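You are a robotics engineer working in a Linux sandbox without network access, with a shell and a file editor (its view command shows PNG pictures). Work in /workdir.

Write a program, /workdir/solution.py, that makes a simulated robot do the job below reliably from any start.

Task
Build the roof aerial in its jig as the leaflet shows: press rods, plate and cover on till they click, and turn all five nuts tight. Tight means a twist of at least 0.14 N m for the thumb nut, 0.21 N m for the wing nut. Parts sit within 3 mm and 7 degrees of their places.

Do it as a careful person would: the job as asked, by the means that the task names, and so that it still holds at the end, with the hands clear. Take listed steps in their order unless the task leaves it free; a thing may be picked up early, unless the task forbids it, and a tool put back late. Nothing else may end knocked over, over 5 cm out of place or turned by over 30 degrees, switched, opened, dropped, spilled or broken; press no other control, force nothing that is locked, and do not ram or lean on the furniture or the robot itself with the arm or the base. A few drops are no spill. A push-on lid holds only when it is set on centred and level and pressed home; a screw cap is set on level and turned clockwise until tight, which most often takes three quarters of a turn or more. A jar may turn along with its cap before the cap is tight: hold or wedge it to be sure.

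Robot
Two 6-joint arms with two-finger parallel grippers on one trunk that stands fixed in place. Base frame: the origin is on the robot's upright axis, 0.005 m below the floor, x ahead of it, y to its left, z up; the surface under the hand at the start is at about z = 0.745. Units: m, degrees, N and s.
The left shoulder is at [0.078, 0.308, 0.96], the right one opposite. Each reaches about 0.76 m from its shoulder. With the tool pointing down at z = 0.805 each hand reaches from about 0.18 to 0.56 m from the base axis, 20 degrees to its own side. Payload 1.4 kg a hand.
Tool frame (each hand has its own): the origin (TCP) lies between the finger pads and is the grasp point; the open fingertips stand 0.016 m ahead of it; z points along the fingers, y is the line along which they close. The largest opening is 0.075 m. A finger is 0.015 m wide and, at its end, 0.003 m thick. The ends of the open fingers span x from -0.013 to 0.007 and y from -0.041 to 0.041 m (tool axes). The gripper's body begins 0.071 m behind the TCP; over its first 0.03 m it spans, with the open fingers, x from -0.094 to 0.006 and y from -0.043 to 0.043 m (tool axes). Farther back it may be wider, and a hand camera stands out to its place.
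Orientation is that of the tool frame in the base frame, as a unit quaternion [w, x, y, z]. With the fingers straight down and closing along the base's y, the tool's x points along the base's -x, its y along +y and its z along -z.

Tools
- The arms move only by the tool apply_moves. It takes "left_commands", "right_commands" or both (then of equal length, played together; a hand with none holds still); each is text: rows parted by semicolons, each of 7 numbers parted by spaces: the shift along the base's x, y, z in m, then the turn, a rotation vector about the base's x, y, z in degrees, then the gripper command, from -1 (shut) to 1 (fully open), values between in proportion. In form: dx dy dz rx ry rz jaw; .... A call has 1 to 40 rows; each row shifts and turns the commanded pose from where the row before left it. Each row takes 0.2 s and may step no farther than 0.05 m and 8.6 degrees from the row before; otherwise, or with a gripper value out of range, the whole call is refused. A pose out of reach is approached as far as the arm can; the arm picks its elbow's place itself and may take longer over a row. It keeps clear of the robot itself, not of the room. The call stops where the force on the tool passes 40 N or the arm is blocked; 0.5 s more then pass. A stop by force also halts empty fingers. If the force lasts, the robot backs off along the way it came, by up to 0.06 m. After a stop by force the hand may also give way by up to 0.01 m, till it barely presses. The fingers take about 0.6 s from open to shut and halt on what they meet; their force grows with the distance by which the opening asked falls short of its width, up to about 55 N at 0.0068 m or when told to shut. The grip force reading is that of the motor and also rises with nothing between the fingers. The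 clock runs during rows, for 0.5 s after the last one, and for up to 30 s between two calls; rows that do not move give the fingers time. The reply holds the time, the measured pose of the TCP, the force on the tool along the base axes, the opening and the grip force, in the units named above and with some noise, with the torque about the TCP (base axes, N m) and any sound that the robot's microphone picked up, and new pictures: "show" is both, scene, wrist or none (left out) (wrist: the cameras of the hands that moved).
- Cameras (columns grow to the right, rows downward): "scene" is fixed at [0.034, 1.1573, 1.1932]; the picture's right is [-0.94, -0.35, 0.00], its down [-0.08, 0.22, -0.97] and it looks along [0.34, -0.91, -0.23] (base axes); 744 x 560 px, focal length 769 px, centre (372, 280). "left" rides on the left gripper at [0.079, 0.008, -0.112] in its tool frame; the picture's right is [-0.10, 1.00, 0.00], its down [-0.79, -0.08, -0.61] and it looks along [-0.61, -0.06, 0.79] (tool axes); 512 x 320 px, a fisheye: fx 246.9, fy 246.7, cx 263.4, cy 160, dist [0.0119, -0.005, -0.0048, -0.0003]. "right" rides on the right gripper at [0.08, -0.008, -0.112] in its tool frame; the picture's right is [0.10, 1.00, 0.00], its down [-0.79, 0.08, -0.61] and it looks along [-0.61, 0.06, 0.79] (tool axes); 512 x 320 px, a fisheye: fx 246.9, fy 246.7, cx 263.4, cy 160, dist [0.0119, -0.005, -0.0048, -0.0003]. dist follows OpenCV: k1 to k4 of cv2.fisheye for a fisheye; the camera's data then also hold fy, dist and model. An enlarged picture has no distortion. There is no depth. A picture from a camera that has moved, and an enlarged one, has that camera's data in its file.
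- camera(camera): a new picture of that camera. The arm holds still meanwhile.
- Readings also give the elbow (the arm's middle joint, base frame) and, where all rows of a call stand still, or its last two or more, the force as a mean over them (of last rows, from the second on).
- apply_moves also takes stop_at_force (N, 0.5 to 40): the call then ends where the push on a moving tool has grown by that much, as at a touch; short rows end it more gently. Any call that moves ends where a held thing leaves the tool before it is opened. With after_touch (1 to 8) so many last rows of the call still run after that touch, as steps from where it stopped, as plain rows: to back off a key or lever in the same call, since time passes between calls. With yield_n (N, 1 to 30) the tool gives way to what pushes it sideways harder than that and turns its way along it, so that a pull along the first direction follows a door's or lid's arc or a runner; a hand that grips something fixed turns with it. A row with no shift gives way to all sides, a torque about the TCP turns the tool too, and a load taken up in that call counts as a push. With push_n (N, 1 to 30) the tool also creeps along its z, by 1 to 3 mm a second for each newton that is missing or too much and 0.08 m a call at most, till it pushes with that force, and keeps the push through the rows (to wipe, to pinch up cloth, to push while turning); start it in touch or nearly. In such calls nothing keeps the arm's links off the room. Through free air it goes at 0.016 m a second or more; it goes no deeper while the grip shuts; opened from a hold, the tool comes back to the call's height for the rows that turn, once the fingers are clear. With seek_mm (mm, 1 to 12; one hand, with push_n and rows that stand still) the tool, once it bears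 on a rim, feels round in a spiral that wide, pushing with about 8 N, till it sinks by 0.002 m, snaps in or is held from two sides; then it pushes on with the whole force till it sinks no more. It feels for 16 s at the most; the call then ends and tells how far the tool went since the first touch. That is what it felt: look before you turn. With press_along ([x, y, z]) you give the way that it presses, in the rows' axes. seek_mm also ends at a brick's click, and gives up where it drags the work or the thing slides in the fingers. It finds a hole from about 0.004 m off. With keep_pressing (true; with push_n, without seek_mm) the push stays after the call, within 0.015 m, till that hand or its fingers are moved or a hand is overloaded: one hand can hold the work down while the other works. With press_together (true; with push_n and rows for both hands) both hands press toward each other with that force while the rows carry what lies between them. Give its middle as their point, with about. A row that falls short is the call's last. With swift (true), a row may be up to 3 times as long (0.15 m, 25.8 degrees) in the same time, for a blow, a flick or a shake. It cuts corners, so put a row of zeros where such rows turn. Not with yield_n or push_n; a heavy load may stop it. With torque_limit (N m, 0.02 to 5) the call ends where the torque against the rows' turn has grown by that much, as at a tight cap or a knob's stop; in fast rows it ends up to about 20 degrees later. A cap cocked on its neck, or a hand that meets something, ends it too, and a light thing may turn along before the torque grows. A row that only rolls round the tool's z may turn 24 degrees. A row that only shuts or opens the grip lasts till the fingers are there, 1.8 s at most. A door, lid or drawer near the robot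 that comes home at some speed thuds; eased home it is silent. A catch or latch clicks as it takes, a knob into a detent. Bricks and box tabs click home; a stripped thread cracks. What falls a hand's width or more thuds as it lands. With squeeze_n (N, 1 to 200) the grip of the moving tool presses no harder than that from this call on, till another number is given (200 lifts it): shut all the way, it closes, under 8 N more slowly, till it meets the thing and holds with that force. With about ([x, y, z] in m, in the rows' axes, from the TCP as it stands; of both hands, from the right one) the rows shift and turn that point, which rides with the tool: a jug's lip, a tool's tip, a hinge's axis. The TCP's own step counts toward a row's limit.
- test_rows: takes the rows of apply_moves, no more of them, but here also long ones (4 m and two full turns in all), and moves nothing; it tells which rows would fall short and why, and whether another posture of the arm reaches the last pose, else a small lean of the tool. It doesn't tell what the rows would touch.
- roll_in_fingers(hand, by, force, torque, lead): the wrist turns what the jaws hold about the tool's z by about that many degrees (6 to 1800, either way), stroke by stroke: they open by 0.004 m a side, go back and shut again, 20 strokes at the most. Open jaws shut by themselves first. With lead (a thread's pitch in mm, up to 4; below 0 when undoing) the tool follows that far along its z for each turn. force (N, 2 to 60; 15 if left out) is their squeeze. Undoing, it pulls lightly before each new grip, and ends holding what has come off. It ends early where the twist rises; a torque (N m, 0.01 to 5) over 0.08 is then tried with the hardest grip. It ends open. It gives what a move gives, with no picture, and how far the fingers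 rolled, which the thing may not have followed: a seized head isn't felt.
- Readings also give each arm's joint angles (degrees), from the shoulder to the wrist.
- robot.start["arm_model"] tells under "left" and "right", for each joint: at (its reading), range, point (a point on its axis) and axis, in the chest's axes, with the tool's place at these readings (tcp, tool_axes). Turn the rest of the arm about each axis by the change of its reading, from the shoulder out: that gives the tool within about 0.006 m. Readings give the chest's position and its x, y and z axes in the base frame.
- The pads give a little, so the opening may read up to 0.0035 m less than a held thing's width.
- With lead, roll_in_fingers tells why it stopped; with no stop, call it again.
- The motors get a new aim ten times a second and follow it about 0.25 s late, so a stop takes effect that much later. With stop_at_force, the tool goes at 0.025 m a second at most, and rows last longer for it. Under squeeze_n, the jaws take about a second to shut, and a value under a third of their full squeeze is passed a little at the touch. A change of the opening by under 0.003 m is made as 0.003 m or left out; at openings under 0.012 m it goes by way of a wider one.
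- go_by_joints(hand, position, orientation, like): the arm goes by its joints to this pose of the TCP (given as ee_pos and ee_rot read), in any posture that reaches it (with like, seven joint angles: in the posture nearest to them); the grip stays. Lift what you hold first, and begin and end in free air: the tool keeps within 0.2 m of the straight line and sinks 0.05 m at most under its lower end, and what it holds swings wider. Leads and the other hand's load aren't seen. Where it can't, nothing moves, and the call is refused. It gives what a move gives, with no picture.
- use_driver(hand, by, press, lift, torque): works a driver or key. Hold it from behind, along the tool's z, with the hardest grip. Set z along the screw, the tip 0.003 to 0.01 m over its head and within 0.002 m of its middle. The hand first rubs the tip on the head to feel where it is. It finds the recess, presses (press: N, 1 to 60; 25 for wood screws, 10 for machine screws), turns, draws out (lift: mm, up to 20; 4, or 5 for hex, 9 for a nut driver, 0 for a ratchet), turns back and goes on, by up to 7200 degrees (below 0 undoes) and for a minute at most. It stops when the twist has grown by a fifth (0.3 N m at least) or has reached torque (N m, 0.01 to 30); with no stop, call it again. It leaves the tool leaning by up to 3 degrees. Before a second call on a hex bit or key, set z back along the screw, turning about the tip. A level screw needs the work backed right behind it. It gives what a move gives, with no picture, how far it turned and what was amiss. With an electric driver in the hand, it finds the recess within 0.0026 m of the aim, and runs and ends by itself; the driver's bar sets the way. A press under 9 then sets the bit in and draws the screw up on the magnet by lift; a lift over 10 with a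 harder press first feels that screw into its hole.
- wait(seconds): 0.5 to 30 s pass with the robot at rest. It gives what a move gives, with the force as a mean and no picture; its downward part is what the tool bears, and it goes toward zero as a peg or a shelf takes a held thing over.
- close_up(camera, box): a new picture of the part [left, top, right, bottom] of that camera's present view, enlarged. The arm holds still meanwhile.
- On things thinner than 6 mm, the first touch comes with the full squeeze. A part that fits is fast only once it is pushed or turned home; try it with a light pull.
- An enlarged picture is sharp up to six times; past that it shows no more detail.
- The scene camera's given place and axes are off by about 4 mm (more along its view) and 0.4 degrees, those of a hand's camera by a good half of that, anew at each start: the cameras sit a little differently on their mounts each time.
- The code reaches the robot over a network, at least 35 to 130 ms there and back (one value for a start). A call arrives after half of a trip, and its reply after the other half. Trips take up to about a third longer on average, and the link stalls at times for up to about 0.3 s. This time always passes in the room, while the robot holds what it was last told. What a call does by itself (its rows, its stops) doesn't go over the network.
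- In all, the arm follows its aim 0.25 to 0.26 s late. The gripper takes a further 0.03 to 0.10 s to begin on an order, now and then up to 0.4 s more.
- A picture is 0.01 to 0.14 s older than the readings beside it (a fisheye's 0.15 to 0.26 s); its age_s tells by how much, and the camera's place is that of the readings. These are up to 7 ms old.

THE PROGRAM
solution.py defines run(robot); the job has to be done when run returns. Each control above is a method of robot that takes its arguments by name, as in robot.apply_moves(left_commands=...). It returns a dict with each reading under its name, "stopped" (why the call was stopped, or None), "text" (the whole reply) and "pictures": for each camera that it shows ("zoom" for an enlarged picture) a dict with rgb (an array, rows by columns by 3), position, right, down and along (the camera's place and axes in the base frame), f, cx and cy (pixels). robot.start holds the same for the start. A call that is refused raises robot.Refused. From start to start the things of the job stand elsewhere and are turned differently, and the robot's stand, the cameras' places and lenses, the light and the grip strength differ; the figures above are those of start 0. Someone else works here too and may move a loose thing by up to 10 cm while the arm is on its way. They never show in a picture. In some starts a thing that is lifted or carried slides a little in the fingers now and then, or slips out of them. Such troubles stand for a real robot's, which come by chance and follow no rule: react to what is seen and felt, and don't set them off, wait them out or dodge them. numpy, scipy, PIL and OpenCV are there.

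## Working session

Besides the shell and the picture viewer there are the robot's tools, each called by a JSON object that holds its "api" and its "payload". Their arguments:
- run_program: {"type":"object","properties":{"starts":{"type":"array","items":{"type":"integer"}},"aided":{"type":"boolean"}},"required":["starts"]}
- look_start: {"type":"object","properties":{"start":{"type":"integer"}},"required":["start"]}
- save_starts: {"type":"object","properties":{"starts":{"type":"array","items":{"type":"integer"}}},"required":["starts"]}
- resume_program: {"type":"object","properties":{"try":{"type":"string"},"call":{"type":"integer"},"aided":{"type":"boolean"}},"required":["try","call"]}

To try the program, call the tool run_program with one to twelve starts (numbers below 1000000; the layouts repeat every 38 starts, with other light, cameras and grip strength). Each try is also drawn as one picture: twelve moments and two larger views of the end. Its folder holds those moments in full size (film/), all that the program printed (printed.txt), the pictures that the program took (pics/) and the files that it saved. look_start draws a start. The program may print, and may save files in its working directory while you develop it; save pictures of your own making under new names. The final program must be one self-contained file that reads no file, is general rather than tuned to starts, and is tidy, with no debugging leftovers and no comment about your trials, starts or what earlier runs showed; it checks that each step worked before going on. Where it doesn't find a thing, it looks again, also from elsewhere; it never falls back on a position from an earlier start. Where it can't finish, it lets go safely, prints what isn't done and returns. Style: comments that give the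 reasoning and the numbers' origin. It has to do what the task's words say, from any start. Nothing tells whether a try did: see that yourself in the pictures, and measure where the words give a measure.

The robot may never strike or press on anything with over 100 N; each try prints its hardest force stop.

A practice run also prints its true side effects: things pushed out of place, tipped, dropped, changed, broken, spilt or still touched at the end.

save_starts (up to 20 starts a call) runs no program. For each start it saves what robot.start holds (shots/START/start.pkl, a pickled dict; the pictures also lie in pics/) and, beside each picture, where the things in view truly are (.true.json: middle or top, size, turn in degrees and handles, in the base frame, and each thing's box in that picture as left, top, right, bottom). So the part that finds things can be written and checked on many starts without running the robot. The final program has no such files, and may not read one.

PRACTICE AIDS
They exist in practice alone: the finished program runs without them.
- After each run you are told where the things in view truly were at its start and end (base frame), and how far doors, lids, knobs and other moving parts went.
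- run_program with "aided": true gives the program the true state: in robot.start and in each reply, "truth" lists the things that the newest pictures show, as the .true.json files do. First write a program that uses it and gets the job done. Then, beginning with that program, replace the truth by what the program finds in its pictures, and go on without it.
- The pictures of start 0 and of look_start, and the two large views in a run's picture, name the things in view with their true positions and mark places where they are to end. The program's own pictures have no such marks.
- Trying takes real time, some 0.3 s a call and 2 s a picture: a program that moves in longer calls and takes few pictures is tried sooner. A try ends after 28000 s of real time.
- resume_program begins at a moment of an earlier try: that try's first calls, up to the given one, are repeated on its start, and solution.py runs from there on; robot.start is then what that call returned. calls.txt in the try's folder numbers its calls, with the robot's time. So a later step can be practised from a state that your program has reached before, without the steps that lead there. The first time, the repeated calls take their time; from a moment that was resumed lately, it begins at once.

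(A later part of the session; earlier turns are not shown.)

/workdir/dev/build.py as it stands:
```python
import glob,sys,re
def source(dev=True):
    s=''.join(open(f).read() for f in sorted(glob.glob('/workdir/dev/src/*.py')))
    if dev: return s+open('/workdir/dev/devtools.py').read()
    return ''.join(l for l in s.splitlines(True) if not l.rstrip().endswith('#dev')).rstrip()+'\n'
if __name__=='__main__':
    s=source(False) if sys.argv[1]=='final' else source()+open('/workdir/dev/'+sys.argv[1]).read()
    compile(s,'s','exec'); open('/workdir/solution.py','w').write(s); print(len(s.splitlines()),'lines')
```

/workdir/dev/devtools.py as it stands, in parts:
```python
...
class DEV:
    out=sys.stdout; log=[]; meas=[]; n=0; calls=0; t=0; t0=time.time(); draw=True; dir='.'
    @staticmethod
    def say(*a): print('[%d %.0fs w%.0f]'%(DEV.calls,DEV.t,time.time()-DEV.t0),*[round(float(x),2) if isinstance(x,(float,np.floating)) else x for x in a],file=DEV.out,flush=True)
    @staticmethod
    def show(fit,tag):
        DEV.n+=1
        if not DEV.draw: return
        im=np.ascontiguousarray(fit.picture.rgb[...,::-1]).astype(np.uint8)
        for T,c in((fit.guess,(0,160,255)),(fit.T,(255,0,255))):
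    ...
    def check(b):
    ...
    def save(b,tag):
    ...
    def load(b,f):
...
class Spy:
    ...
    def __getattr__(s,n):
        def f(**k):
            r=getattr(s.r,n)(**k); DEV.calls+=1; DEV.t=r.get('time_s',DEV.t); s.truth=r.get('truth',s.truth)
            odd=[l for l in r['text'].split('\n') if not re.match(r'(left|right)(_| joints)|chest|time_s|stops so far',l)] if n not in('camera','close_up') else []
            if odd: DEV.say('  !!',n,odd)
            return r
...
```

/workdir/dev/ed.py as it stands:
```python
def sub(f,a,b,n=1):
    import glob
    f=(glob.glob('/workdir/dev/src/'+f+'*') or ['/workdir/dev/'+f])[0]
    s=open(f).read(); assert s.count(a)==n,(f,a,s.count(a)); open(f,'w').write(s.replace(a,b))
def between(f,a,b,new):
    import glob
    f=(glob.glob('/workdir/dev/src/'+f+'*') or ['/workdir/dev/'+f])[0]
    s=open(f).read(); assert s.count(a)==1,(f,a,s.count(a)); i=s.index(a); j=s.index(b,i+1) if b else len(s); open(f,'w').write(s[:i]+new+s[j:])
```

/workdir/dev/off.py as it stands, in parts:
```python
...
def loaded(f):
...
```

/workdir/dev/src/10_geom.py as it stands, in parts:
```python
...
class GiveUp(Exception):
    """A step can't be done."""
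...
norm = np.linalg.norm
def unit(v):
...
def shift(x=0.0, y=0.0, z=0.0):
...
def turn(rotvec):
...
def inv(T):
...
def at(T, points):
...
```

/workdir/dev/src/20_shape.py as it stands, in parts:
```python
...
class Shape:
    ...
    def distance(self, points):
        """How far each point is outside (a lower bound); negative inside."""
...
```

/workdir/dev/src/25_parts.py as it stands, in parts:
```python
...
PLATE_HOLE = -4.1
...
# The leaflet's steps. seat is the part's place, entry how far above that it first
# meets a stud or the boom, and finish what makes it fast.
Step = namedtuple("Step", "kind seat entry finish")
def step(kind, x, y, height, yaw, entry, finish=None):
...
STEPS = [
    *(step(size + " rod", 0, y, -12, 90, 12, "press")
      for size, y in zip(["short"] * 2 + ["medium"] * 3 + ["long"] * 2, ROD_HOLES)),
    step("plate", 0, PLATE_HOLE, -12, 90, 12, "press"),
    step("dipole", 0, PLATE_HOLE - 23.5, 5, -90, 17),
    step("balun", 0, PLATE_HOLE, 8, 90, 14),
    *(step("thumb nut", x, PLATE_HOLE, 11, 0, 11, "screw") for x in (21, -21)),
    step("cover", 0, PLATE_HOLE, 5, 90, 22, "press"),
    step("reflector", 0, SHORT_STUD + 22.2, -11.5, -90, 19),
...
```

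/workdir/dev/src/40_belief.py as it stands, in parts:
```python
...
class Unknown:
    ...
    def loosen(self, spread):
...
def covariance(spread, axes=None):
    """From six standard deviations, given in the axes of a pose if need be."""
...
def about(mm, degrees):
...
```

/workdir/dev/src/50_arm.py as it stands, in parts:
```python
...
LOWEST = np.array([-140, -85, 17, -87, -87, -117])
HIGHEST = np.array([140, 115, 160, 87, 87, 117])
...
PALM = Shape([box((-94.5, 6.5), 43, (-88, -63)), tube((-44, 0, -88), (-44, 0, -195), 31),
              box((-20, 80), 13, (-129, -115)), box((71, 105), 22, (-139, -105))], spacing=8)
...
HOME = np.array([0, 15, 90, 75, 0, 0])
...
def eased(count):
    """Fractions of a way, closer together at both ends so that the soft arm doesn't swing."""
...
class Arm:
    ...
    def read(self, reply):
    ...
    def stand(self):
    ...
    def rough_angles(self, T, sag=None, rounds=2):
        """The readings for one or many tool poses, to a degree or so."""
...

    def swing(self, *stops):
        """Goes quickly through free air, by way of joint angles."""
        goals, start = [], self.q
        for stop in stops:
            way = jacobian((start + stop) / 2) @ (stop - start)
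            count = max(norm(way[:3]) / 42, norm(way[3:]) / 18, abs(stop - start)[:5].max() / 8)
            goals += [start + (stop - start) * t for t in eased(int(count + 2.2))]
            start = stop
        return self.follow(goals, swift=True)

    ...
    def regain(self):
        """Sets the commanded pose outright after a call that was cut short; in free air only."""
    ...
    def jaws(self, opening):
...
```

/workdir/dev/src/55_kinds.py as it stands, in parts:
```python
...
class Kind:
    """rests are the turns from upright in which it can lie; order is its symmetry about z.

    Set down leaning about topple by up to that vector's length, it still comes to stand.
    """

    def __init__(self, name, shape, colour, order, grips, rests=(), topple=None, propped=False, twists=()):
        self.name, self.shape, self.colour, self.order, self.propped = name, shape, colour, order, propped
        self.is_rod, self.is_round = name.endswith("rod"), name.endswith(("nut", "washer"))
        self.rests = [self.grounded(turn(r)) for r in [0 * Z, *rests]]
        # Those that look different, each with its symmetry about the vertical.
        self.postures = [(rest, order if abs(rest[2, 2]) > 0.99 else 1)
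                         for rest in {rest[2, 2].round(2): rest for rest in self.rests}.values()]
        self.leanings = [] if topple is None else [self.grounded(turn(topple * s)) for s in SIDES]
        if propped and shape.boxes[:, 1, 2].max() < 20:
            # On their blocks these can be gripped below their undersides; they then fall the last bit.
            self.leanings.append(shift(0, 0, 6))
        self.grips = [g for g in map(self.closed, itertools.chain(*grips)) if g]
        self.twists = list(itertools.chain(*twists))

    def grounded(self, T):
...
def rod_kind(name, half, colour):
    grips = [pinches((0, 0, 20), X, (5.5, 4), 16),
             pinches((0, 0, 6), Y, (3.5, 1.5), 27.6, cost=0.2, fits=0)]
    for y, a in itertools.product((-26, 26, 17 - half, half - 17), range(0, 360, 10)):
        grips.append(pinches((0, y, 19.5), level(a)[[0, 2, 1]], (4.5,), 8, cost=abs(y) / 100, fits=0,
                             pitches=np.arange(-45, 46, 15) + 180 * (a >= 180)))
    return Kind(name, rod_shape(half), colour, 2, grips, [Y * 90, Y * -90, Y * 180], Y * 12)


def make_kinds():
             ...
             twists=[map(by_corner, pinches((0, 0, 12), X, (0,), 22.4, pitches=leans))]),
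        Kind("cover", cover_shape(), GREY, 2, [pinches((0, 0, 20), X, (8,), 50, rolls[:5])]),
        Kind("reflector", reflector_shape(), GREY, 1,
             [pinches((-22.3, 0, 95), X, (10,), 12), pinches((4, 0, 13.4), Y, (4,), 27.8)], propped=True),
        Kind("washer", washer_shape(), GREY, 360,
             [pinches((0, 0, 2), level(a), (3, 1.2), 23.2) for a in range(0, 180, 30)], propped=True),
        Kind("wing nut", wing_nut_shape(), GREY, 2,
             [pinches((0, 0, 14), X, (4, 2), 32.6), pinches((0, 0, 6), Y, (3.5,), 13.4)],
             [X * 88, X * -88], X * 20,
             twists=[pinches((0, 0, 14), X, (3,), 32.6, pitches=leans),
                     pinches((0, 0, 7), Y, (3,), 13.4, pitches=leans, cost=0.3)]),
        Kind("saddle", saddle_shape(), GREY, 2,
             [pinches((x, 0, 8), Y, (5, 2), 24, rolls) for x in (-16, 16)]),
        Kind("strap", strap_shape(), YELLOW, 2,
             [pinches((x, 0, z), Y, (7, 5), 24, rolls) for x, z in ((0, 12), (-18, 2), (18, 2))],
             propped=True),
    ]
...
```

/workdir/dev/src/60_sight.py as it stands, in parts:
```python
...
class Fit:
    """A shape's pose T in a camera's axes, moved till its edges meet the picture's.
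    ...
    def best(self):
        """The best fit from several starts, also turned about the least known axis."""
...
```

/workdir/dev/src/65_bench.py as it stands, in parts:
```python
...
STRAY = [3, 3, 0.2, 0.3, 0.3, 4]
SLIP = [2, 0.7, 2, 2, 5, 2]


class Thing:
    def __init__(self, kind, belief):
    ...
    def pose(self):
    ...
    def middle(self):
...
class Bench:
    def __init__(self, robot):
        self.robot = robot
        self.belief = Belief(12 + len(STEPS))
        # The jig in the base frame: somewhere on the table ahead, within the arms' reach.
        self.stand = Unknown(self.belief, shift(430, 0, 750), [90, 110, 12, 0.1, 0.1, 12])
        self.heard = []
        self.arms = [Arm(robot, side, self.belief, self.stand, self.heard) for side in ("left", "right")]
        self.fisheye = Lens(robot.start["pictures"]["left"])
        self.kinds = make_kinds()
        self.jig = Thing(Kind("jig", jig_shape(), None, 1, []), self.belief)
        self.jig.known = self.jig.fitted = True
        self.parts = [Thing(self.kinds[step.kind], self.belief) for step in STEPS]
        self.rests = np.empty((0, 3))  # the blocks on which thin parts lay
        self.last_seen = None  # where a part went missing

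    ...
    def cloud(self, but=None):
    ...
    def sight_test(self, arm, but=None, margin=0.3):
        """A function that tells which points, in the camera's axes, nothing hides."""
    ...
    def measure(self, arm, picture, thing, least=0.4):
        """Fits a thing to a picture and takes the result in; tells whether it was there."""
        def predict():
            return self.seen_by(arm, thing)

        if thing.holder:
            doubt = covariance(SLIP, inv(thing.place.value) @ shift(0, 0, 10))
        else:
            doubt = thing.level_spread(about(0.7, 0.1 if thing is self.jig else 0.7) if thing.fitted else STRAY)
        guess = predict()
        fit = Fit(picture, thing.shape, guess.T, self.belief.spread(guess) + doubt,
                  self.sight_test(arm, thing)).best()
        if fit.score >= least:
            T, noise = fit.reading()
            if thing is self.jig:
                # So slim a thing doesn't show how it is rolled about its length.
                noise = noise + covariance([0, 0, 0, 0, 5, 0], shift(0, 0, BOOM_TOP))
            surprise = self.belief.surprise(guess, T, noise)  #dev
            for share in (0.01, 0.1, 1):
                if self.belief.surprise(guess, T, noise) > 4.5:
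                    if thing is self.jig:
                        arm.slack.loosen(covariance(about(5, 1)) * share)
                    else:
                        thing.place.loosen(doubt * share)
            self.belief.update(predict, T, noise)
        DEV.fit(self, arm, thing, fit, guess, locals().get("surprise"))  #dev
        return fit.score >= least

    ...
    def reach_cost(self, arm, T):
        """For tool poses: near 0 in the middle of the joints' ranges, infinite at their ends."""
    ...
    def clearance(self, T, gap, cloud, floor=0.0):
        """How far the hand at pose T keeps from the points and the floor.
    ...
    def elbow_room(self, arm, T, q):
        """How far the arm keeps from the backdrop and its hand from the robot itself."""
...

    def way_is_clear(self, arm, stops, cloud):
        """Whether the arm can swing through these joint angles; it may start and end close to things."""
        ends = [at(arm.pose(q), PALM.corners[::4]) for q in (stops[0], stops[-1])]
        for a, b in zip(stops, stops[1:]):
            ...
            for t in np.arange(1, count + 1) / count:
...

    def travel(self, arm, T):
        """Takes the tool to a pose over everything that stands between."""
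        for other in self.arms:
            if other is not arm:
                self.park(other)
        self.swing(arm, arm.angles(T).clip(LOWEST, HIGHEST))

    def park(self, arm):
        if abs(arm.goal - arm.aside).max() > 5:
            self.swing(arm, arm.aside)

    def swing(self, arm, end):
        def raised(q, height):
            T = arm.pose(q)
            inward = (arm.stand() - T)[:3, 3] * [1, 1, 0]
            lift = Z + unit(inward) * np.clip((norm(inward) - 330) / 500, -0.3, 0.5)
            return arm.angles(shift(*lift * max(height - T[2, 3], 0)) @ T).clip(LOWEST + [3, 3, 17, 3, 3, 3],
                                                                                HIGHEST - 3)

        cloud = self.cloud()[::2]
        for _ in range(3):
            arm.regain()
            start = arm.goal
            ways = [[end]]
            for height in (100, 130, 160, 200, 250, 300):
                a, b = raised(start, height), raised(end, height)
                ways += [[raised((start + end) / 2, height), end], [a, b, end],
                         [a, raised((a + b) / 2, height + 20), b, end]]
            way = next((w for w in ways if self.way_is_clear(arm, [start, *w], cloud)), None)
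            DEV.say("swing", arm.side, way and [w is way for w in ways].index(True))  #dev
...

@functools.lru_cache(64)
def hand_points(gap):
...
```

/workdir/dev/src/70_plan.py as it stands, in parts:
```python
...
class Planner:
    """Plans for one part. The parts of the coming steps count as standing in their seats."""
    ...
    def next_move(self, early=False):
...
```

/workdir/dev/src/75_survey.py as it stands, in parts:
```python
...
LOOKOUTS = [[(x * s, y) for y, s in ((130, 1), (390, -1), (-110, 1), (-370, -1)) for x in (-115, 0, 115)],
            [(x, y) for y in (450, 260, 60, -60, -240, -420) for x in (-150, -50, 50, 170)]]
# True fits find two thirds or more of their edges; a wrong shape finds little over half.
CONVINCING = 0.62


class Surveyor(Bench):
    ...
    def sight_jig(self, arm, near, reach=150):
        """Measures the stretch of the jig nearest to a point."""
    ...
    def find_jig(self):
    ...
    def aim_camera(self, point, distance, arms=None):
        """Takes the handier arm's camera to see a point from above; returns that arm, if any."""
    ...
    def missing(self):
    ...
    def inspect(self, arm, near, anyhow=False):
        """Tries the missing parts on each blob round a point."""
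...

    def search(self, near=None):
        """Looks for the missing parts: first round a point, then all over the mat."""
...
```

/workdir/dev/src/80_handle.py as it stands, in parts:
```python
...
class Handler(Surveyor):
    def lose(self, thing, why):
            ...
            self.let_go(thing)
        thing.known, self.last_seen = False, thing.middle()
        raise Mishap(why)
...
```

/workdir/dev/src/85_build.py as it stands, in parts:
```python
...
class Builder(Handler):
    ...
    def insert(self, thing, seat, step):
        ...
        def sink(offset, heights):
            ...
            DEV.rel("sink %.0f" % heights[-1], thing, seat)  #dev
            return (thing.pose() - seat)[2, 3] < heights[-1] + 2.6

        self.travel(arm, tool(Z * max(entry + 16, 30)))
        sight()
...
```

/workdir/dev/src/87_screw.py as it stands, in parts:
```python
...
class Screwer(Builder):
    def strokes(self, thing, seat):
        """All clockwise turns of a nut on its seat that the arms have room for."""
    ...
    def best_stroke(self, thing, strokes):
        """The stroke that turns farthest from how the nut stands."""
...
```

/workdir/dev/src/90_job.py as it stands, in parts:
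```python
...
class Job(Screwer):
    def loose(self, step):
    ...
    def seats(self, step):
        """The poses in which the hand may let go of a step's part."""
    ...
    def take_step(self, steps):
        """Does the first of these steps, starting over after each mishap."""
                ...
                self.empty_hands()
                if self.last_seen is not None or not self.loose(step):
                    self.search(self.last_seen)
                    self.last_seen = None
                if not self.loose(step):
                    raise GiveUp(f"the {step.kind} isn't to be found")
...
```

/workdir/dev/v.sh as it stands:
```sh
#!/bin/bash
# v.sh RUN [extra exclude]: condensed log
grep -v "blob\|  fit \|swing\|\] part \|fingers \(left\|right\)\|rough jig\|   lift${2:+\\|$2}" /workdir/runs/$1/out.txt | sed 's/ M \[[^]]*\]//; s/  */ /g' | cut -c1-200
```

View /workdir/dev/m.png

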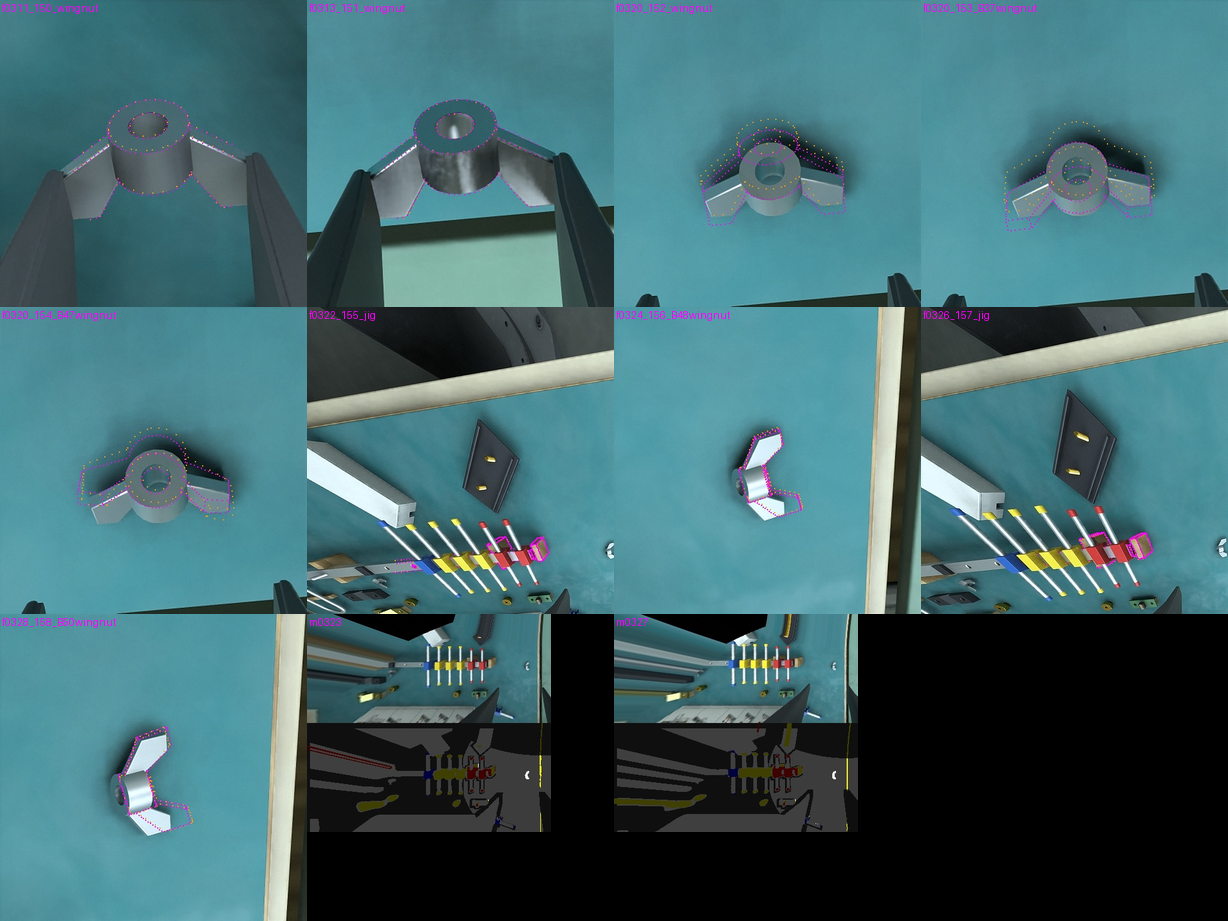

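```bash
cd /workdir/dev && ls ../runs/031_start5/f0655* ../runs/031_start5/m065*; python mont.py 4 0.6 ../runs/031_start5/f0655* ../runs/031_start5/m065* ../runs/031_start5/f171[0-8]*; ./v.sh 031_start5 | awk -F'[][ ]' '$2>=1469 && $2<=1720' | grep -v "^ *File\|^ *\^\|^ *~" | cut -c1-170 | head -90
```

```text
../runs/031_start5/f0655_329_B62wingnut.jpg
../runs/031_start5/m0651.jpg
[1469 1795s w2927] end [ -0.3 -0.5 0.8 0.5 0.5 179.8]
[1469 1795s w2927] DONE cover [0.5 0.8 0.5]
[1469 1795s w2927] STEP 13 reflector
[1469 1795s w2927] plan saddle 1.14 right final [ 78.9 -214.3 0. ] -> [ 0. -228.1 48. ] up 0 0 w 24.0 tip [-16. 0. 3.] lean 0 0
[1469 1795s w2927] plan strap 1.06 right final [ 140.9 -214.1 10.1] -> [ 0. -228.1 62. ] up 1 0 w 24.0 tip [0. 0. 5.] lean 1 0
[1469 1795s w2927] plan reflector 1.67 right final [ 0. -420.9 3.1] -> [ 0. -119.9 36.5] up 0 0 w 27.8 tip [3.3 0. 9.5] lean 10 10
[1472 1800s w2932] settle 0 [ 0.8 -0.8 2.3]
[1473 1802s w2933] settle 0 [ 0.2 -0.5 0.8]
[1474 1803s w2935] gap 26.7 27.8 55.3
[1480 1811s w2949] seen [-0.4 -1.3 22.5 -0.5 0.1 0.4] F [-1.2, -0.1, -1.0] gap 26.7
[1485 1816s w2968] settle 4 [-0.3 -1. -0.7]
[1486 1819s w2978] sink 14 [ 0.7 -1.1 17.8 -0.4 0. -0. ] F [0.2, 0.1, 0.7] gap 26.7
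[1489 1821s w2984] seen [-0.5 -0.9 21.6 -0.3 0.2 0.1] F [-0.2, 0.1, -1.3] gap 26.7
[1494 1826s w2997] settle 4 [-0.3 -0.9 -1.2]
[1495 1828s w3003] sink 14 [ 0.3 -0.8 12.5 -0.2 -0. 0.1] F [0.5, 1.1, 0.4] gap 26.7
[1496 1830s w3007] sink 1 [ 0.1 -0.4 1.5 -0.2 0.1 0.1] F [-0.6, -0.5, 1.2] gap 26.7
[1499 1833s w3014] end [-0.3 -0.7 0.6 0.1 0.1 0.1]
[1499 1833s w3014] DONE reflector [0.7 0.6 0.2]
[1499 1833s w3014] STEP 14 washer
[1499 1833s w3014] plan washer 2.29 right final [ -79.7 -154.6 8.5] -> [ 0. -142.1 52. ] up 0 0 w 23.2 tip [0. 0. 0.8] lean 0 0
[1499 1833s w3014] Traceback (most recent call last):
[1499 1833s w3014] STEP 15 wing nut
[1499 1833s w3014] plan wing nut 1.32 right final [ 64.5 -139.6 0.1] -> [ 0. -142.1 62. ] up 0 0 w 32.6 tip [ 0. 0.7 10.1] lean 10 10
[1499 1833s w3015] plan wing nut 6.41 right via [-151.5 -257.8 6.7] -> [ 65. -407.5 6.7] up 88 88 w 32.6 tip [ 0. 1.7 15. ] lean 32 32
[1499 1833s w3015] plan wing nut 1.14 right final [ -75. -364.6 4.8] -> [ 0. -142.1 62. ] up 11 0 w 32.6 tip [ 0. 0. 10.] lean 11 0
[1501 1838s w3018] MISHAP it has moved
[1681 1956s w3180] plan wing nut 1.37 right final [ 64.5 -140.1 0.1] -> [ 0. -142.1 62. ] up 0 0 w 32.6 tip [ 0. 0.7 10.1] lean 10 10
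[1681 1956s w3184] plan wing nut 7.93 right via [-151.5 -257.8 6.7] -> [ 65. -407.5 6.7] up 88 88 w 34.0 tip [-0.5 0.7 16.1] lean 27 27
[1685 1967s w3191] settle 0 [-0.5 -0.1 1. ]
[1686 1968s w3192] settle 0 [-1. -0.1 0.7]
[1687 1969s w3193] gap 31.7 32.6 54.7
[1693 1974s w3200] seen [ 0. 0.1 17.3 -0. -0.1 0. ] F [1.1, -1.6, 0.6] gap 31.7
[1698 1980s w3206] settle 4 [-1.8 0.4 0. ]
[1699 1982s w3212] sink 6 [-0.7 0.2 11.3 0.1 -0.1 0. ] F [0.5, -0.1, 4.4] gap 31.7
[1702 1984s w3216] seen [-3.4 -0.5 14.2 -0.1 0.5 0.1] F [1.3, 0.7, 0.0] gap 31.7
[1707 1989s w3222] settle 4 [-1.9 0. -0.6]
[1708 1992s w3229] sink 6 [ 0.1 0.1 7.1 -0. -0.2 0. ] F [0.4, -0.3, 4.2] gap 31.7
[1711 1995s w3238] end [-0.6 0.4 7.9 0. 0. 0.4]
[1711 1995s w3238] stroke right -140 60 32.6 5.0 0
[1713 1997s w3240] nut [-0.4 0.2 6.3 -0.1 -0.1 30.8]
[1713 1997s w3240] settle 0 [-0.4 -0.7 2.9]
[1714 1999s w3241] down [ 0.1 -0.2 0.9] [0.1, -0.2, 0.7]
[1716 2001s w3251] twist 60.0 60.03 [-0.5 -0.2 -0. ] [2.6, -0.4, 0.3] Mz 0.05 31.4
[1718 2004s w3259] stroke right -210 80 13.4 15.0 60.03
[1718 2004s w3259] Traceback (most recent call last):
[1718 2004s w3259] STEP 16 saddle
[1718 2004s w3259] plan saddle 1.14 right final [ 78.9 -214.3 0. ] -> [ 0. -228.1 48. ] up 0 0 w 24.0 tip [-16. 0. 3.] lean 0 0
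```

View /workdir/dev/m.png

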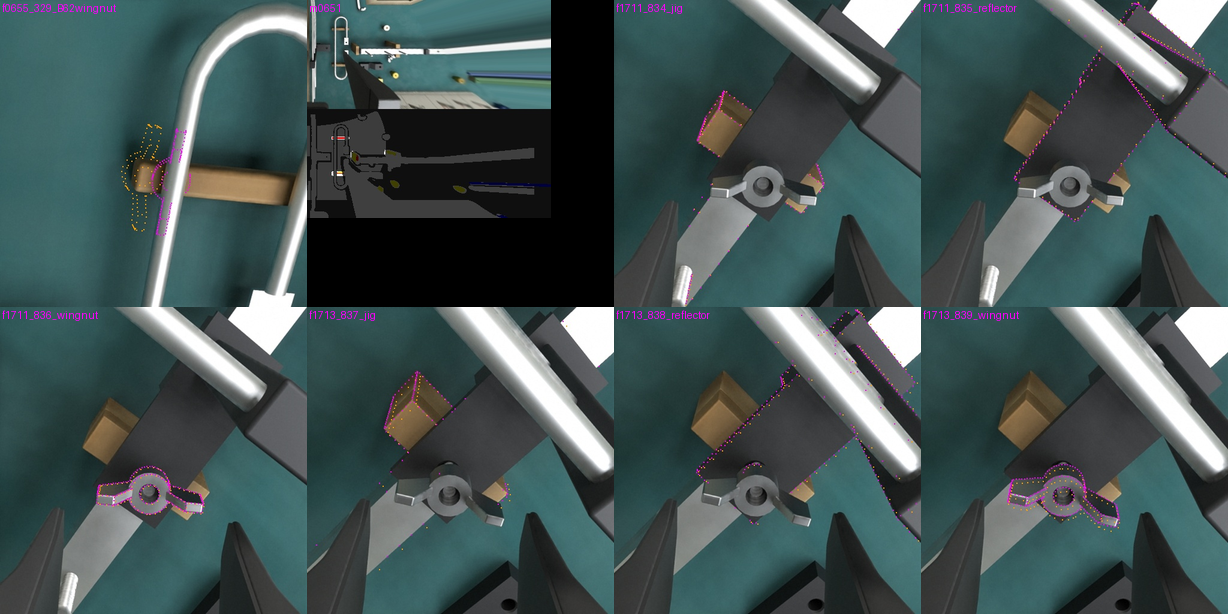

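```bash
cd /workdir/dev && cat > e.py <<'E'
from ed import *
between('65','''    def way_is_clear(self, arm, stops, cloud):''','''@functools.lru_cache(64)''','''    def travel(self, arm, T):
        """Takes the tool to a pose over everything that stands between."""
        for other in self.arms:
            if other is not arm:
                self.park(other)
        self.swing(arm, arm.angles(T).clip(LOWEST, HIGHEST))

    def park(self, arm):
        if abs(arm.goal - arm.aside).max() > 5:
            self.swing(arm, arm.aside)

    def swing(self, arm, end):
        opening = arm.opening
        for _ in range(3):
            arm.regain()
            way, margin = Pathfinder(self, arm, end).way()
            DEV.say("swing", arm.side, len(way), margin)  #dev
            # Where it is tight, the hand goes slowly, and its fingers open only on arrival.
            tight = margin < WIDE_BERTH and not arm.held and abs(opening - arm.gap) > 3
            if tight:
                arm.jaws(min(opening, arm.gap))
            if arm.swing(*way, speed=np.sqrt(margin / WIDE_BERTH)):
                if tight:
                    arm.jaws(opening)
                return
        raise GiveUp("the arm is stopped on its way")


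''')
s=open('src/65_bench.py').read().rstrip('\n')+'\n\n'
open('src/65_bench.py','w').write(s)
open('src/67_path.py','w').write('''
WIDE_BERTH = 22  # mm of room for a swing at full speed, in which the soft arm cuts corners
SWEEP = np.array([8, 8, 5, 4, 3, 2])  # about how many mm a degree of each joint moves the hand


class Pathfinder:
    """Finds joint angles by way of which an arm gets to others without touching anything."""

    def __init__(self, bench, arm, end):
        self.bench, self.arm, self.start, self.end = bench, arm, arm.goal, end
        self.cloud = bench.cloud()[::2]

    def room(self, q, margin):
        """How far the arm, its hand and what that holds keep from everything."""
        arm, T = self.arm, self.arm.pose(q)
        gap = arm.gap if arm.held else (max if margin == WIDE_BERTH else min)(arm.gap, arm.opening)
        room = min(self.bench.clearance(T, gap, self.cloud), 2 * self.bench.elbow_room(arm, T, q) + 12)
        if arm.held:
            P, shape = T @ arm.held.place.value, arm.held.shape
            near = self.cloud[norm(self.cloud - at(P, shape.middle), axis=1) < shape.radius + margin]
            room = min(at(P, shape.corners)[:, 2].min(), shape.distance(at(inv(P), near)).min(initial=room))
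        return room

    def leg_test(self, margin):
        """A function that tells whether a leg keeps a margin; near the way's ends, less will do."""
        def palm(q):
            return at(self.arm.pose(q), PALM.corners[::4])

        ends = [(palm(q), min(self.room(q, margin), 2) - 3) for q in (self.start, self.end)]

        def need(q):
            here = palm(q)
            return min(margin, *(least + norm(here - end, axis=1).mean() * margin / 65 for end, least in ends))

        def is_clear(a, b):
            steps = np.linspace(b, a, int(abs(b - a) @ SWEEP / (margin + 5)) + 2, endpoint=False)
            return all(self.room(q, margin) >= need(q) for k in (0, 2, 1, 3) for q in steps[k::4])

        return is_clear

    def angles(self, T):
        return self.arm.angles(T).clip(LOWEST + [3, 3, 17, 3, 3, 3], HIGHEST - 3)

    def raised(self, q, height):
        T = self.arm.pose(q)
        inward = (self.arm.stand() - T)[:3, 3] * [1, 1, 0]
        lift = Z + unit(inward) * np.clip((norm(inward) - 330) / 500, -0.3, 0.5)
        return self.angles(shift(*lift * (height - T[2, 3])) @ T) if height > T[2, 3] + 5 else q

    def overhead(self, is_clear):
        """Yields the straight way and those up, over and down, as far as they are clear."""
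        start, end = self.start, self.end
        ways = [[end]]
        for height in (100, 130, 160, 200, 250, 300):
            a, b = self.raised(start, height), self.raised(end, height)
            ways += [[self.raised((start + end) / 2, height), end], [a, b, end],
                     [a, self.raised((a + b) / 2, height + 20), b, end]]
        for way in ways:
            way = [q for q, last in zip(way, [start, *way]) if q is not last]
            if all(map(is_clear, [start, *way], way)):
                yield way

    def winding(self, is_clear):
        """Yields the ways that come of growing trees of random legs from both ends till they meet."""
        random = np.random.default_rng(0)
        trees = [[self.start]], [[self.end]]
        for k in range(1500):
            own, other = trees[k % 2], trees[1 - k % 2]
            branch = own[random.integers(len(own), size=2).max()]
            T = self.arm.pose(branch[-1] + (HOME - branch[-1]) * random.uniform(0, 0.15, 6))
            q = self.angles(shift(*random.normal(Z * 20, 25)) @ T @ turn(random.normal(0, 8, 3)))
            if is_clear(branch[-1], q):
                own.append(branch + [q])
                meeting = min(other[-8:], key=lambda stops: abs(stops[-1] - q) @ SWEEP * random.uniform(1, 2))
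                if is_clear(q, meeting[-1]):
                    stops = (own[-1] + meeting[::-1])[::-1 if k % 2 else 1]
                    kept = [0]
                    while kept[-1] < len(stops) - 1:
                        kept.append(next((n for n in range(len(stops) - 1, kept[-1] + 1, -1)
                                          if is_clear(stops[kept[-1]], stops[n])), kept[-1] + 1))
                    yield [stops[n] for n in kept[1:]]

    def way(self):
        """The stops on a clear way, and the margin that it keeps."""
        for margin, ways in ((WIDE_BERTH, self.overhead), (10, self.overhead), (4, self.overhead),
                             (10, self.winding), (3, self.winding)):
            for way in ways(self.leg_test(margin)):
                return way, margin
        raise GiveUp("no clear way for the arm")

''')
sub('50','''    def swing(self, *stops):''','''    def swing(self, *stops, speed=1):''')
sub('50',"eased(int(count + 2.2))","eased(int(count / speed + 2.2))")
E
python e.py; cat > t27.py <<'E'
from off import *
import traceback
def test(b,arm,T):
    t=time.time(); p=Pathfinder(b,arm,arm.angles(T).clip(LOWEST,HIGHEST))
    print('ends',p.room(p.start,10),p.room(p.end,10),p.start,p.end)
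    try: w,m=p.way(); print(m,[arm.pose(q)[:3,3].round() for q in w],round(time.time()-t,1))
    except GiveUp: print('NONE',time.time()-t)
    for m in(10,):
        t=time.time(); w=next(p.winding(p.leg_test(m)),[]); print('  rrt',m,[arm.pose(q)[:3,3].round() for q in w],round(time.time()-t,1))
b=loaded('031_start5/state_k13_*'); th=b.parts[14]; c,m=Planner(b,th,b.seats(STEPS[14])).next_move(); m.arm.opening=35
test(b,m.arm,th.pose()@m.grip.T@shift(0,0,-38)); test(b,m.arm,m.arm.pose(m.arm.aside))
b=loaded('031_start1/state_k5_*'); arm=[a for a in b.arms if a.held][0]; th=arm.held
for x in range(0,360,30):
    T=shift(-145,-398,25)@turn(Z*x)@shift(*-th.pose()[:3,3])@arm.pose()
    if np.isfinite(b.reach_cost(arm,T)) and b.elbow_room(arm,T,arm.rough_angles(T))>0: test(b,arm,T)
b=loaded('031_start5/state_k15_*'); th=[t for t in b.parts if t.kind.name=='wing nut' and t.pose()[2,3]>40][0]; seat=STEPS[15].seat
S=list(b.strokes(th,seat)); s=b.best_stroke(th,S); s.arm.opening=s.grip.width+9
test(b,s.arm,shift(*th.pose()[:3,3])@shift(0,0,16)@turn(Z*s.yaw)@s.grip.T); test(b,s.arm,s.arm.pose(s.arm.aside))
E
python t27.py;  ./v.sh 031_start1 | awk -F'[][ ]' '$2>=300 && $2<=335' | grep -v "^ *File\|^ *\^\|^ *~" | cut -c1-170 | head -30
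```

```text
[1499 0s w3] plan washer 2.34 right final [ -79.7 -154.6    8.5] -> [   0.  -142.1   52. ] up 0 0 w 23.2 tip [0.  0.  0.8] lean 0 0
ends 9.155459687873241 5.086264412449774 [ -0.7  14.8 121.9  40.7  10.9 -93.7] [  9.6  11.9 133.9  32.2   0.1 -14.5]
4 [array([  10., -124.,  160.]), array([ -33., -125.,  180.]), array([ -61., -149.,  160.]), array([ -80., -155.,   63.])] 0.4
  rrt 10 [array([ -68., -213.,   92.]), array([ -80., -155.,   63.])] 0.1
ends 9.155459687873241 147.6937782093361 [ -0.7  14.8 121.9  40.7  10.9 -93.7] [-35.  -0.  88.  80.   0.   0.]
22 [array([ -63., -351.,  300.])] 0.0
  rrt 10 [array([ -63., -351.,  300.])] 0.1
ends 26.92373192895349 3.711614120953149 [ 26.8  50.7  72.   36.8 -18.3 -41.2] [-31.9  17.5 136.7  -1.4   7.2  12.5]
22 [array([ 31., -40., 130.]), array([-164., -390.,  130.]), array([-164., -390.,   39.])] 0.2
  rrt 10 [array([ 85.,  -8., 161.]), array([-162., -375.,   89.]), array([-164., -390.,   39.])] 0.3
ends 26.92373192895349 6.495042842328661 [ 26.8  50.7  72.   36.8 -18.3 -41.2] [-37.1  20.8 130.3   9.6  22.1  45.5]
22 [array([ 31., -40., 130.]), array([-166., -399.,  130.]), array([-165., -400.,   39.])] 0.1
  rrt 10 [array([ 85.,  -8., 161.]), array([-161., -388.,   94.]), array([-165., -400.,   39.])] 0.3
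ends 26.92373192895349 -2.547480980795325 [ 26.8  50.7  72.   36.8 -18.3 -41.2] [-39.6  27.8 117.6  30.2  29.6  80.3]
10 [array([ 42., -36., 100.]), array([ -40., -278.,  120.]), array([-163., -409.,  100.]), array([-161., -410.,   39.])] 1.1
  rrt 10 [array([ 82., -49., 127.]), array([-170., -361.,  117.]), array([-161., -410.,   39.])] 0.2
ends 26.92373192895349 -12.338480909132766 [ 26.8  50.7  72.   36.8 -18.3 -41.2] [-39.2  36.8 102.5  52.4  28.3 113.7]
10 [array([ 42., -36., 100.]), array([ -47., -289.,  120.]), array([-156., -415.,  100.]), array([-153., -417.,   39.])] 1.1
  rrt 10 [array([ 82., -49., 127.]), array([-160., -371.,  121.]), array([-153., -417.,   39.])] 0.2
ends 26.92373192895349 7.384106527712365 [ 26.8  50.7  72.   36.8 -18.3 -41.2] [-19.9  30.9 112.5  38.  -27.1 -88.1]
22 [array([ 31., -40., 130.]), array([-140., -378.,  130.]), array([-137., -379.,   39.])] 0.1
  rrt 10 [array([ 85.,  -8., 161.]), array([-121., -371.,  104.]), array([-137., -379.,   39.])] 0.2
ends 26.92373192895349 14.794349490946438 [ 26.8  50.7  72.   36.8 -18.3 -41.2] [-21.3  22.9 126.5  15.9 -22.6 -53.3]
22 [array([ 31., -40., 130.]), array([-148., -377.,  130.]), array([-147., -378.,   39.])] 0.1
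  rrt 10 [array([ 85.,  -8., 161.]), array([-140., -366.,   96.]), array([-147., -378.,   39.])] 0.3
ends 26.92373192895349 14.806955752215062 [ 26.8  50.7  72.   36.8 -18.3 -41.2] [-25.7  18.2 135.3   1.   -9.8 -19.6]
22 [array([ 31., -40., 130.]), array([-157., -381.,  130.]), array([-157., -382.,   39.])] 0.2
  rrt 10 [array([ 85.,  -8., 161.]), array([-155., -368.,   90.]), array([-157., -382.,   39.])] 0.3
ends 14.043645240691978 8.534044331418132 [   0.     8.4  126.2   41.4    4.2 -114.3] [  0.3  32.6  99.5  58.6   8.8 -33.5]
10 [array([   2., -144.,   96.])] 0.1
  rrt 10 [array([   2., -144.,   96.])] 0.1
ends 14.043645240691978 146.35036321697515 [   0.     8.4  126.2   41.4    4.2 -114.3] [-35.  -0.  88.  80.   0.   0.]
22 [array([ -64., -351.,  300.])] 0.0
  rrt 10 [array([ -64., -351.,  300.])] 0.1
[302 358s w527] !! apply_moves ['heard: snap']
[302 358s w527] pressed 22 ['snap'] [ 0.4 0.1 -8.1] [1.5, -1.7, 19.5]
[306 362s w533] end [ 0.1 -0.9 0.3 0. -0.2 0.5]
[306 362s w533] DONE medium rod [0.9 0.3 0.5]
[306 362s w533] STEP 5 long rod
[306 362s w533] plan thumb nut NONE [-64.6 -19.8 0. -0.2 -0.3 2.4]
[306 362s w534] plan thumb nut 2.12 right via [-64.6 -19.8 0. ] -> [ -75. -248. 0.] up 0 0 w 22.34 tip [0. 0. 8.5] lean 0 0
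[310 372s w541] settle 0 [ 0. -0.1 0.2]
[311 374s w542] settle 0 [-0.5 -0.2 -0.3]
[312 375s w544] gap 20.7 22.34 56.3
[320 384s w561] settle 1 [-0.1 -0.7 1.6]
[323 387s w565] plan thumb nut 1.1 right final [ -74.8 -249.4 0. ] -> [-21. -4.1 65. ] up 0 0 w 22.34 tip [0. 0. 8.5] lean 0 0
[323 387s w565] plan wing nut NONE [ 79.6 -40.1 6.8 -77.8 -49.8 51.3]
[323 387s w566] plan wing nut 4.14 right via [ 79.6 -40.1 6.8] -> [-145. -398. 2.3] up 88 20 w 32.6 tip [ 0. 1.7 13. ] lean 28 40
[328 396s w572] settle 2 [-0.7 -0.4 2.4]
[330 399s w574] settle 1 [-0.9 0.2 0.1]
[331 400s w575] gap 31.6 32.6 55.7
[333 402s w579] Traceback (most recent call last):
[333 402s w579] STEP 6 long rod
```

```bash
cd /workdir/dev && cat > e.py <<'E'
from ed import *
sub('67','''(10, self.overhead), (4, self.overhead),
                             (10, self.winding), (3, self.winding)):''','''(10, self.overhead), (10, self.winding),
                             (4, self.overhead), (3, self.winding)):''')
# measuring
sub('75','''# True fits find two thirds or more of their edges; a wrong shape finds little over half.
CONVINCING = 0.62
''','')
sub('65','''SLIP = [2, 0.7, 2, 2, 5, 2]
''','''SLIP = [2, 0.7, 2, 2, 5, 2]
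# True fits find two thirds or more of their edges; a wrong shape finds little over half.
CONVINCING = 0.62
''')
between('65','''        guess = predict()
        fit = Fit(picture''','''        if fit.score >= least:''','''        guess, in_sight = predict(), self.sight_test(arm, thing)
        spread = self.belief.spread(guess) + doubt
        fit = Fit(picture, thing.shape, guess.T, spread, in_sight).best()
        if thing.fitted and fit.score < CONVINCING and fit.length > 80:
            # The arm may be farther from its readings than was thought.
            wider = Fit(picture, thing.shape, guess.T, spread + covariance(about(4, 0)), in_sight).best()
            fit = wider if wider.score > max(CONVINCING, fit.score + 0.08) else fit
''')
sub('65','''                    if thing is self.jig:
                        arm.slack.loosen(covariance(about(5, 1)) * share)
                    else:
                        thing.place.loosen(doubt * share)''','''                    if thing.fitted:
                        arm.slack.loosen(covariance(about(5, 1)) * share)
                    if thing is not self.jig:
                        thing.place.loosen(doubt * share)''')
sub('65',"self.last_seen = None  # where a part went missing","self.lost = None  # a part that has just gone missing")
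# rests
sub('55','''    Set down leaning about topple by up to that vector's length, it still comes to stand.
''','''    It may also be found in the turns of perches, but isn't put down in them. Set down
    leaning about topple by up to that vector's length, it still comes to stand.
''')
sub('55',"rests=(), topple=None, propped=False, twists=()):","rests=(), perches=(), topple=None, propped=False,\n                 twists=()):")
sub('55','''        self.postures = [(rest, order if abs(rest[2, 2]) > 0.99 else 1)
                         for rest in {rest[2, 2].round(2): rest for rest in self.rests}.values()]''','''        distinct = {rest[2, 2].round(2): rest for rest in self.rests + [self.grounded(turn(r)) for r in perches]}
        self.postures = [(rest, order if abs(rest[2, 2]) > 0.99 else 1) for rest in distinct.values()]''')
sub('55',"[Y * 90, Y * -90, Y * 180], Y * 12)","[Y * 90, Y * -90, Y * 180], topple=Y * 12)")
sub('55',"[X * 88, X * -88], X * 20,","[X * 118, X * -118], [X * 88], X * 20,")
sub('25','step("cover", 0, PLATE_HOLE, 5, 90, 22, "press")','step("cover", 0, PLATE_HOLE, 5, 90, 5.4, "press")')
sub('25',"# meets a stud or the boom, and finish what makes it fast.","# meets a stud, a rail or the boom, and finish what makes it fast.")
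sub('85',"max(entry + 16, 30)","max(entry + 16, 32)")
sub('85',"< heights[-1] + 2.6","< heights[-1] + 2.8")
between('75','''    def search(self, near=None):''',None,'''    def search(self, kind=None, near=None):
        """Looks for all missing parts, or one of a kind: first round a point, then all over the mat."""
        def count():
            return sum(t.known for t in self.parts if t.kind is kind)

        before = count()
        rounds = [[np.array([x, y, 0.0]) for x, y in points] for points in LOOKOUTS]
        if near is not None:
            rounds = [[near * [1, 1, 0]]] * 2 + [sorted(points, key=lambda p: norm(p - near)) for points in rounds]
        for k, points in enumerate(rounds):
            for point in points:
                arm = self.missing() and count() == before and self.aim_camera(point, 280 if k % 2 else 320)
                if arm:
                    self.sight_jig(arm, point)
                    self.inspect(arm, point, anyhow=k % 2)

''')
sub('80',"thing.known, self.last_seen = False, thing.middle()","thing.known, self.lost = False, thing")
sub('90','''                if self.last_seen is not None or not self.loose(step):
                    self.search(self.last_seen)
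                    self.last_seen = None
''','''                if self.lost:
                    self.search(self.lost.kind, self.lost.middle())
                    self.lost = None
                if not self.loose(step):
                    self.search(self.kinds[step.kind])
''')
E
python e.py; cat > r7.py <<'E'
def run(robot):
    DEV.out=open('out.txt','w')
    import traceback,glob
    b=Job(Spy(robot))
    C=eval(open('/workdir/dev/conf').read())
    try:
        if robot.start['time_s']>1:
            DEV.load(b,glob.glob('/workdir/runs/'+C['state'])[0])
            for a in b.arms: a.read(robot.start)
        else:
            b.find_jig(); b.search(); DEV.check(b); DEV.save(b,'s')
        for k in range(sum(t.fitted for t in b.parts),C.get('last',20)):
            DEV.say('STEP',k,STEPS[k].kind); DEV.limit=time.time()+C.get('limit',1500)
            b.take_step(STEPS[k:])
            DEV.save(b,'k%d'%k)
        for a in b.arms: b.park(a)
        DEV.say('FINISHED')
    except Exception: DEV.say(traceback.format_exc()); DEV.save(b,'x')
E
python - <<'E'
from ed import *
sub('devtools.py',"            r=getattr(s.r,n)(**k);","            if time.time()>DEV.limit or os.path.exists('/workdir/STOP'): raise RuntimeError('time limit')\n            r=getattr(s.r,n)(**k);")
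sub('devtools.py',"draw=True;","draw=True; limit=1e99;")
sub('devtools.py',"if odd: DEV","odd=[l for l in odd if not l.startswith('stops so far')]\n            if odd: DEV")
E
echo "dict()" > conf; cat tplan.py all.sh; (time ./all.sh) 2>&1 | tail -30 | cut -c1-250
```

```text
from off import *
class Sim(Job):
    def pick(b,t,m): b.moves.append('%s:%s%.0f/%.0f'%(t.kind.name[:2],m.arm.side[0],angle((t.pose()@m.grip.T)[:3,2],-Z),angle((m.target@m.grip.T)[:3,2],-Z))+('' if m.final else '>'+'!'*int(m.grip.cost>1.4)+'(%.0f,%.0f)'%tuple(m.target[:2,3]))); b.rests=np.r_[b.rests,at(t.pose(),t.shape.cloud[::5])] if t.kind.propped else b.rests
    def set_down(b,t,R):
        tilt=angle(R[:3,2],Z); t.place.value=t.kind.grounded(turn_about(R[:3,3],unit(np.cross(R[:3,2],Z))*tilt)@R) if tilt<30 else R
def setup(s,seed=0):
    b=offline(s,Sim); b.moves=[]; rng=np.random.default_rng(s+1000*seed)
    try:
        o=offline(s+38 if s<38 else s-38)
        for u in o.parts:
            if u.known and all(norm(u.middle()-t.middle())>8 for t in b.parts if t.known):
                t=next(t for t in b.parts if t.kind is u.kind and not t.known); t.known=True; t.place.value=u.place.value
    except StopIteration: pass
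    for t in b.parts:
        while not t.known:
            n=t.kind.name
            P=shift(rng.uniform(-165,140),rng.uniform(-135,-35) if n=='wing nut' else rng.uniform(-10,100),0)@turn(Z*rng.uniform(0,360))@t.kind.rests[n=='wing nut']
            if KDTree(b.cloud()[:,:2]).query(at(P,t.shape.cloud)[:,:2])[0].min()>2: t.known=True; t.place.value=P
    return b
def simulate(s,seed=0):
    b=setup(s,seed); t0=time.time(); bad=[]
    for i,st in enumerate(STEPS):
        n=len(b.moves); b.make_room(STEPS[i:]); b.moves[n:]=[m+'@%d'%i for m in b.moves[n:]]
        try: t,_=b.fetch(st)
        except (GiveUp,Mishap) as e: t=b.loose(st)[0]; bad.append((i,t.kind.name,t.middle().round(),str(e)[:7]))
        t.place.value=st.seat; t.fitted=True
    print('START',s,b.stand.value[:2,3].round(),'%.0fs'%(time.time()-t0),'moves',len(b.moves)-1,'BAD' if bad else '',bad); print('    ',' '.join(m for m in b.moves if '>' in m or m=='||' or max(map(int,m[4:].split('/')))>35),flush=True)
if __name__=='__main__':
    DEV.out=open('/tmp/plan_%s.txt'%sys.argv[1],'w')
    for s in map(int,sys.argv[1:]): simulate(s)
(python tplan.py 0 1 2 3 4 5 6 7 8 9 > /tmp/a.txt 2>&1 &  python tplan.py 10 11 12 13 14 15 16 17 18 19 > /tmp/b.txt 2>&1; wait); cat /tmp/a.txt /tmp/b.txt
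bash: line 493: ./all.sh: Permission denied

real	0m0.001s
user	0m0.000s
sys	0m0.000s
```

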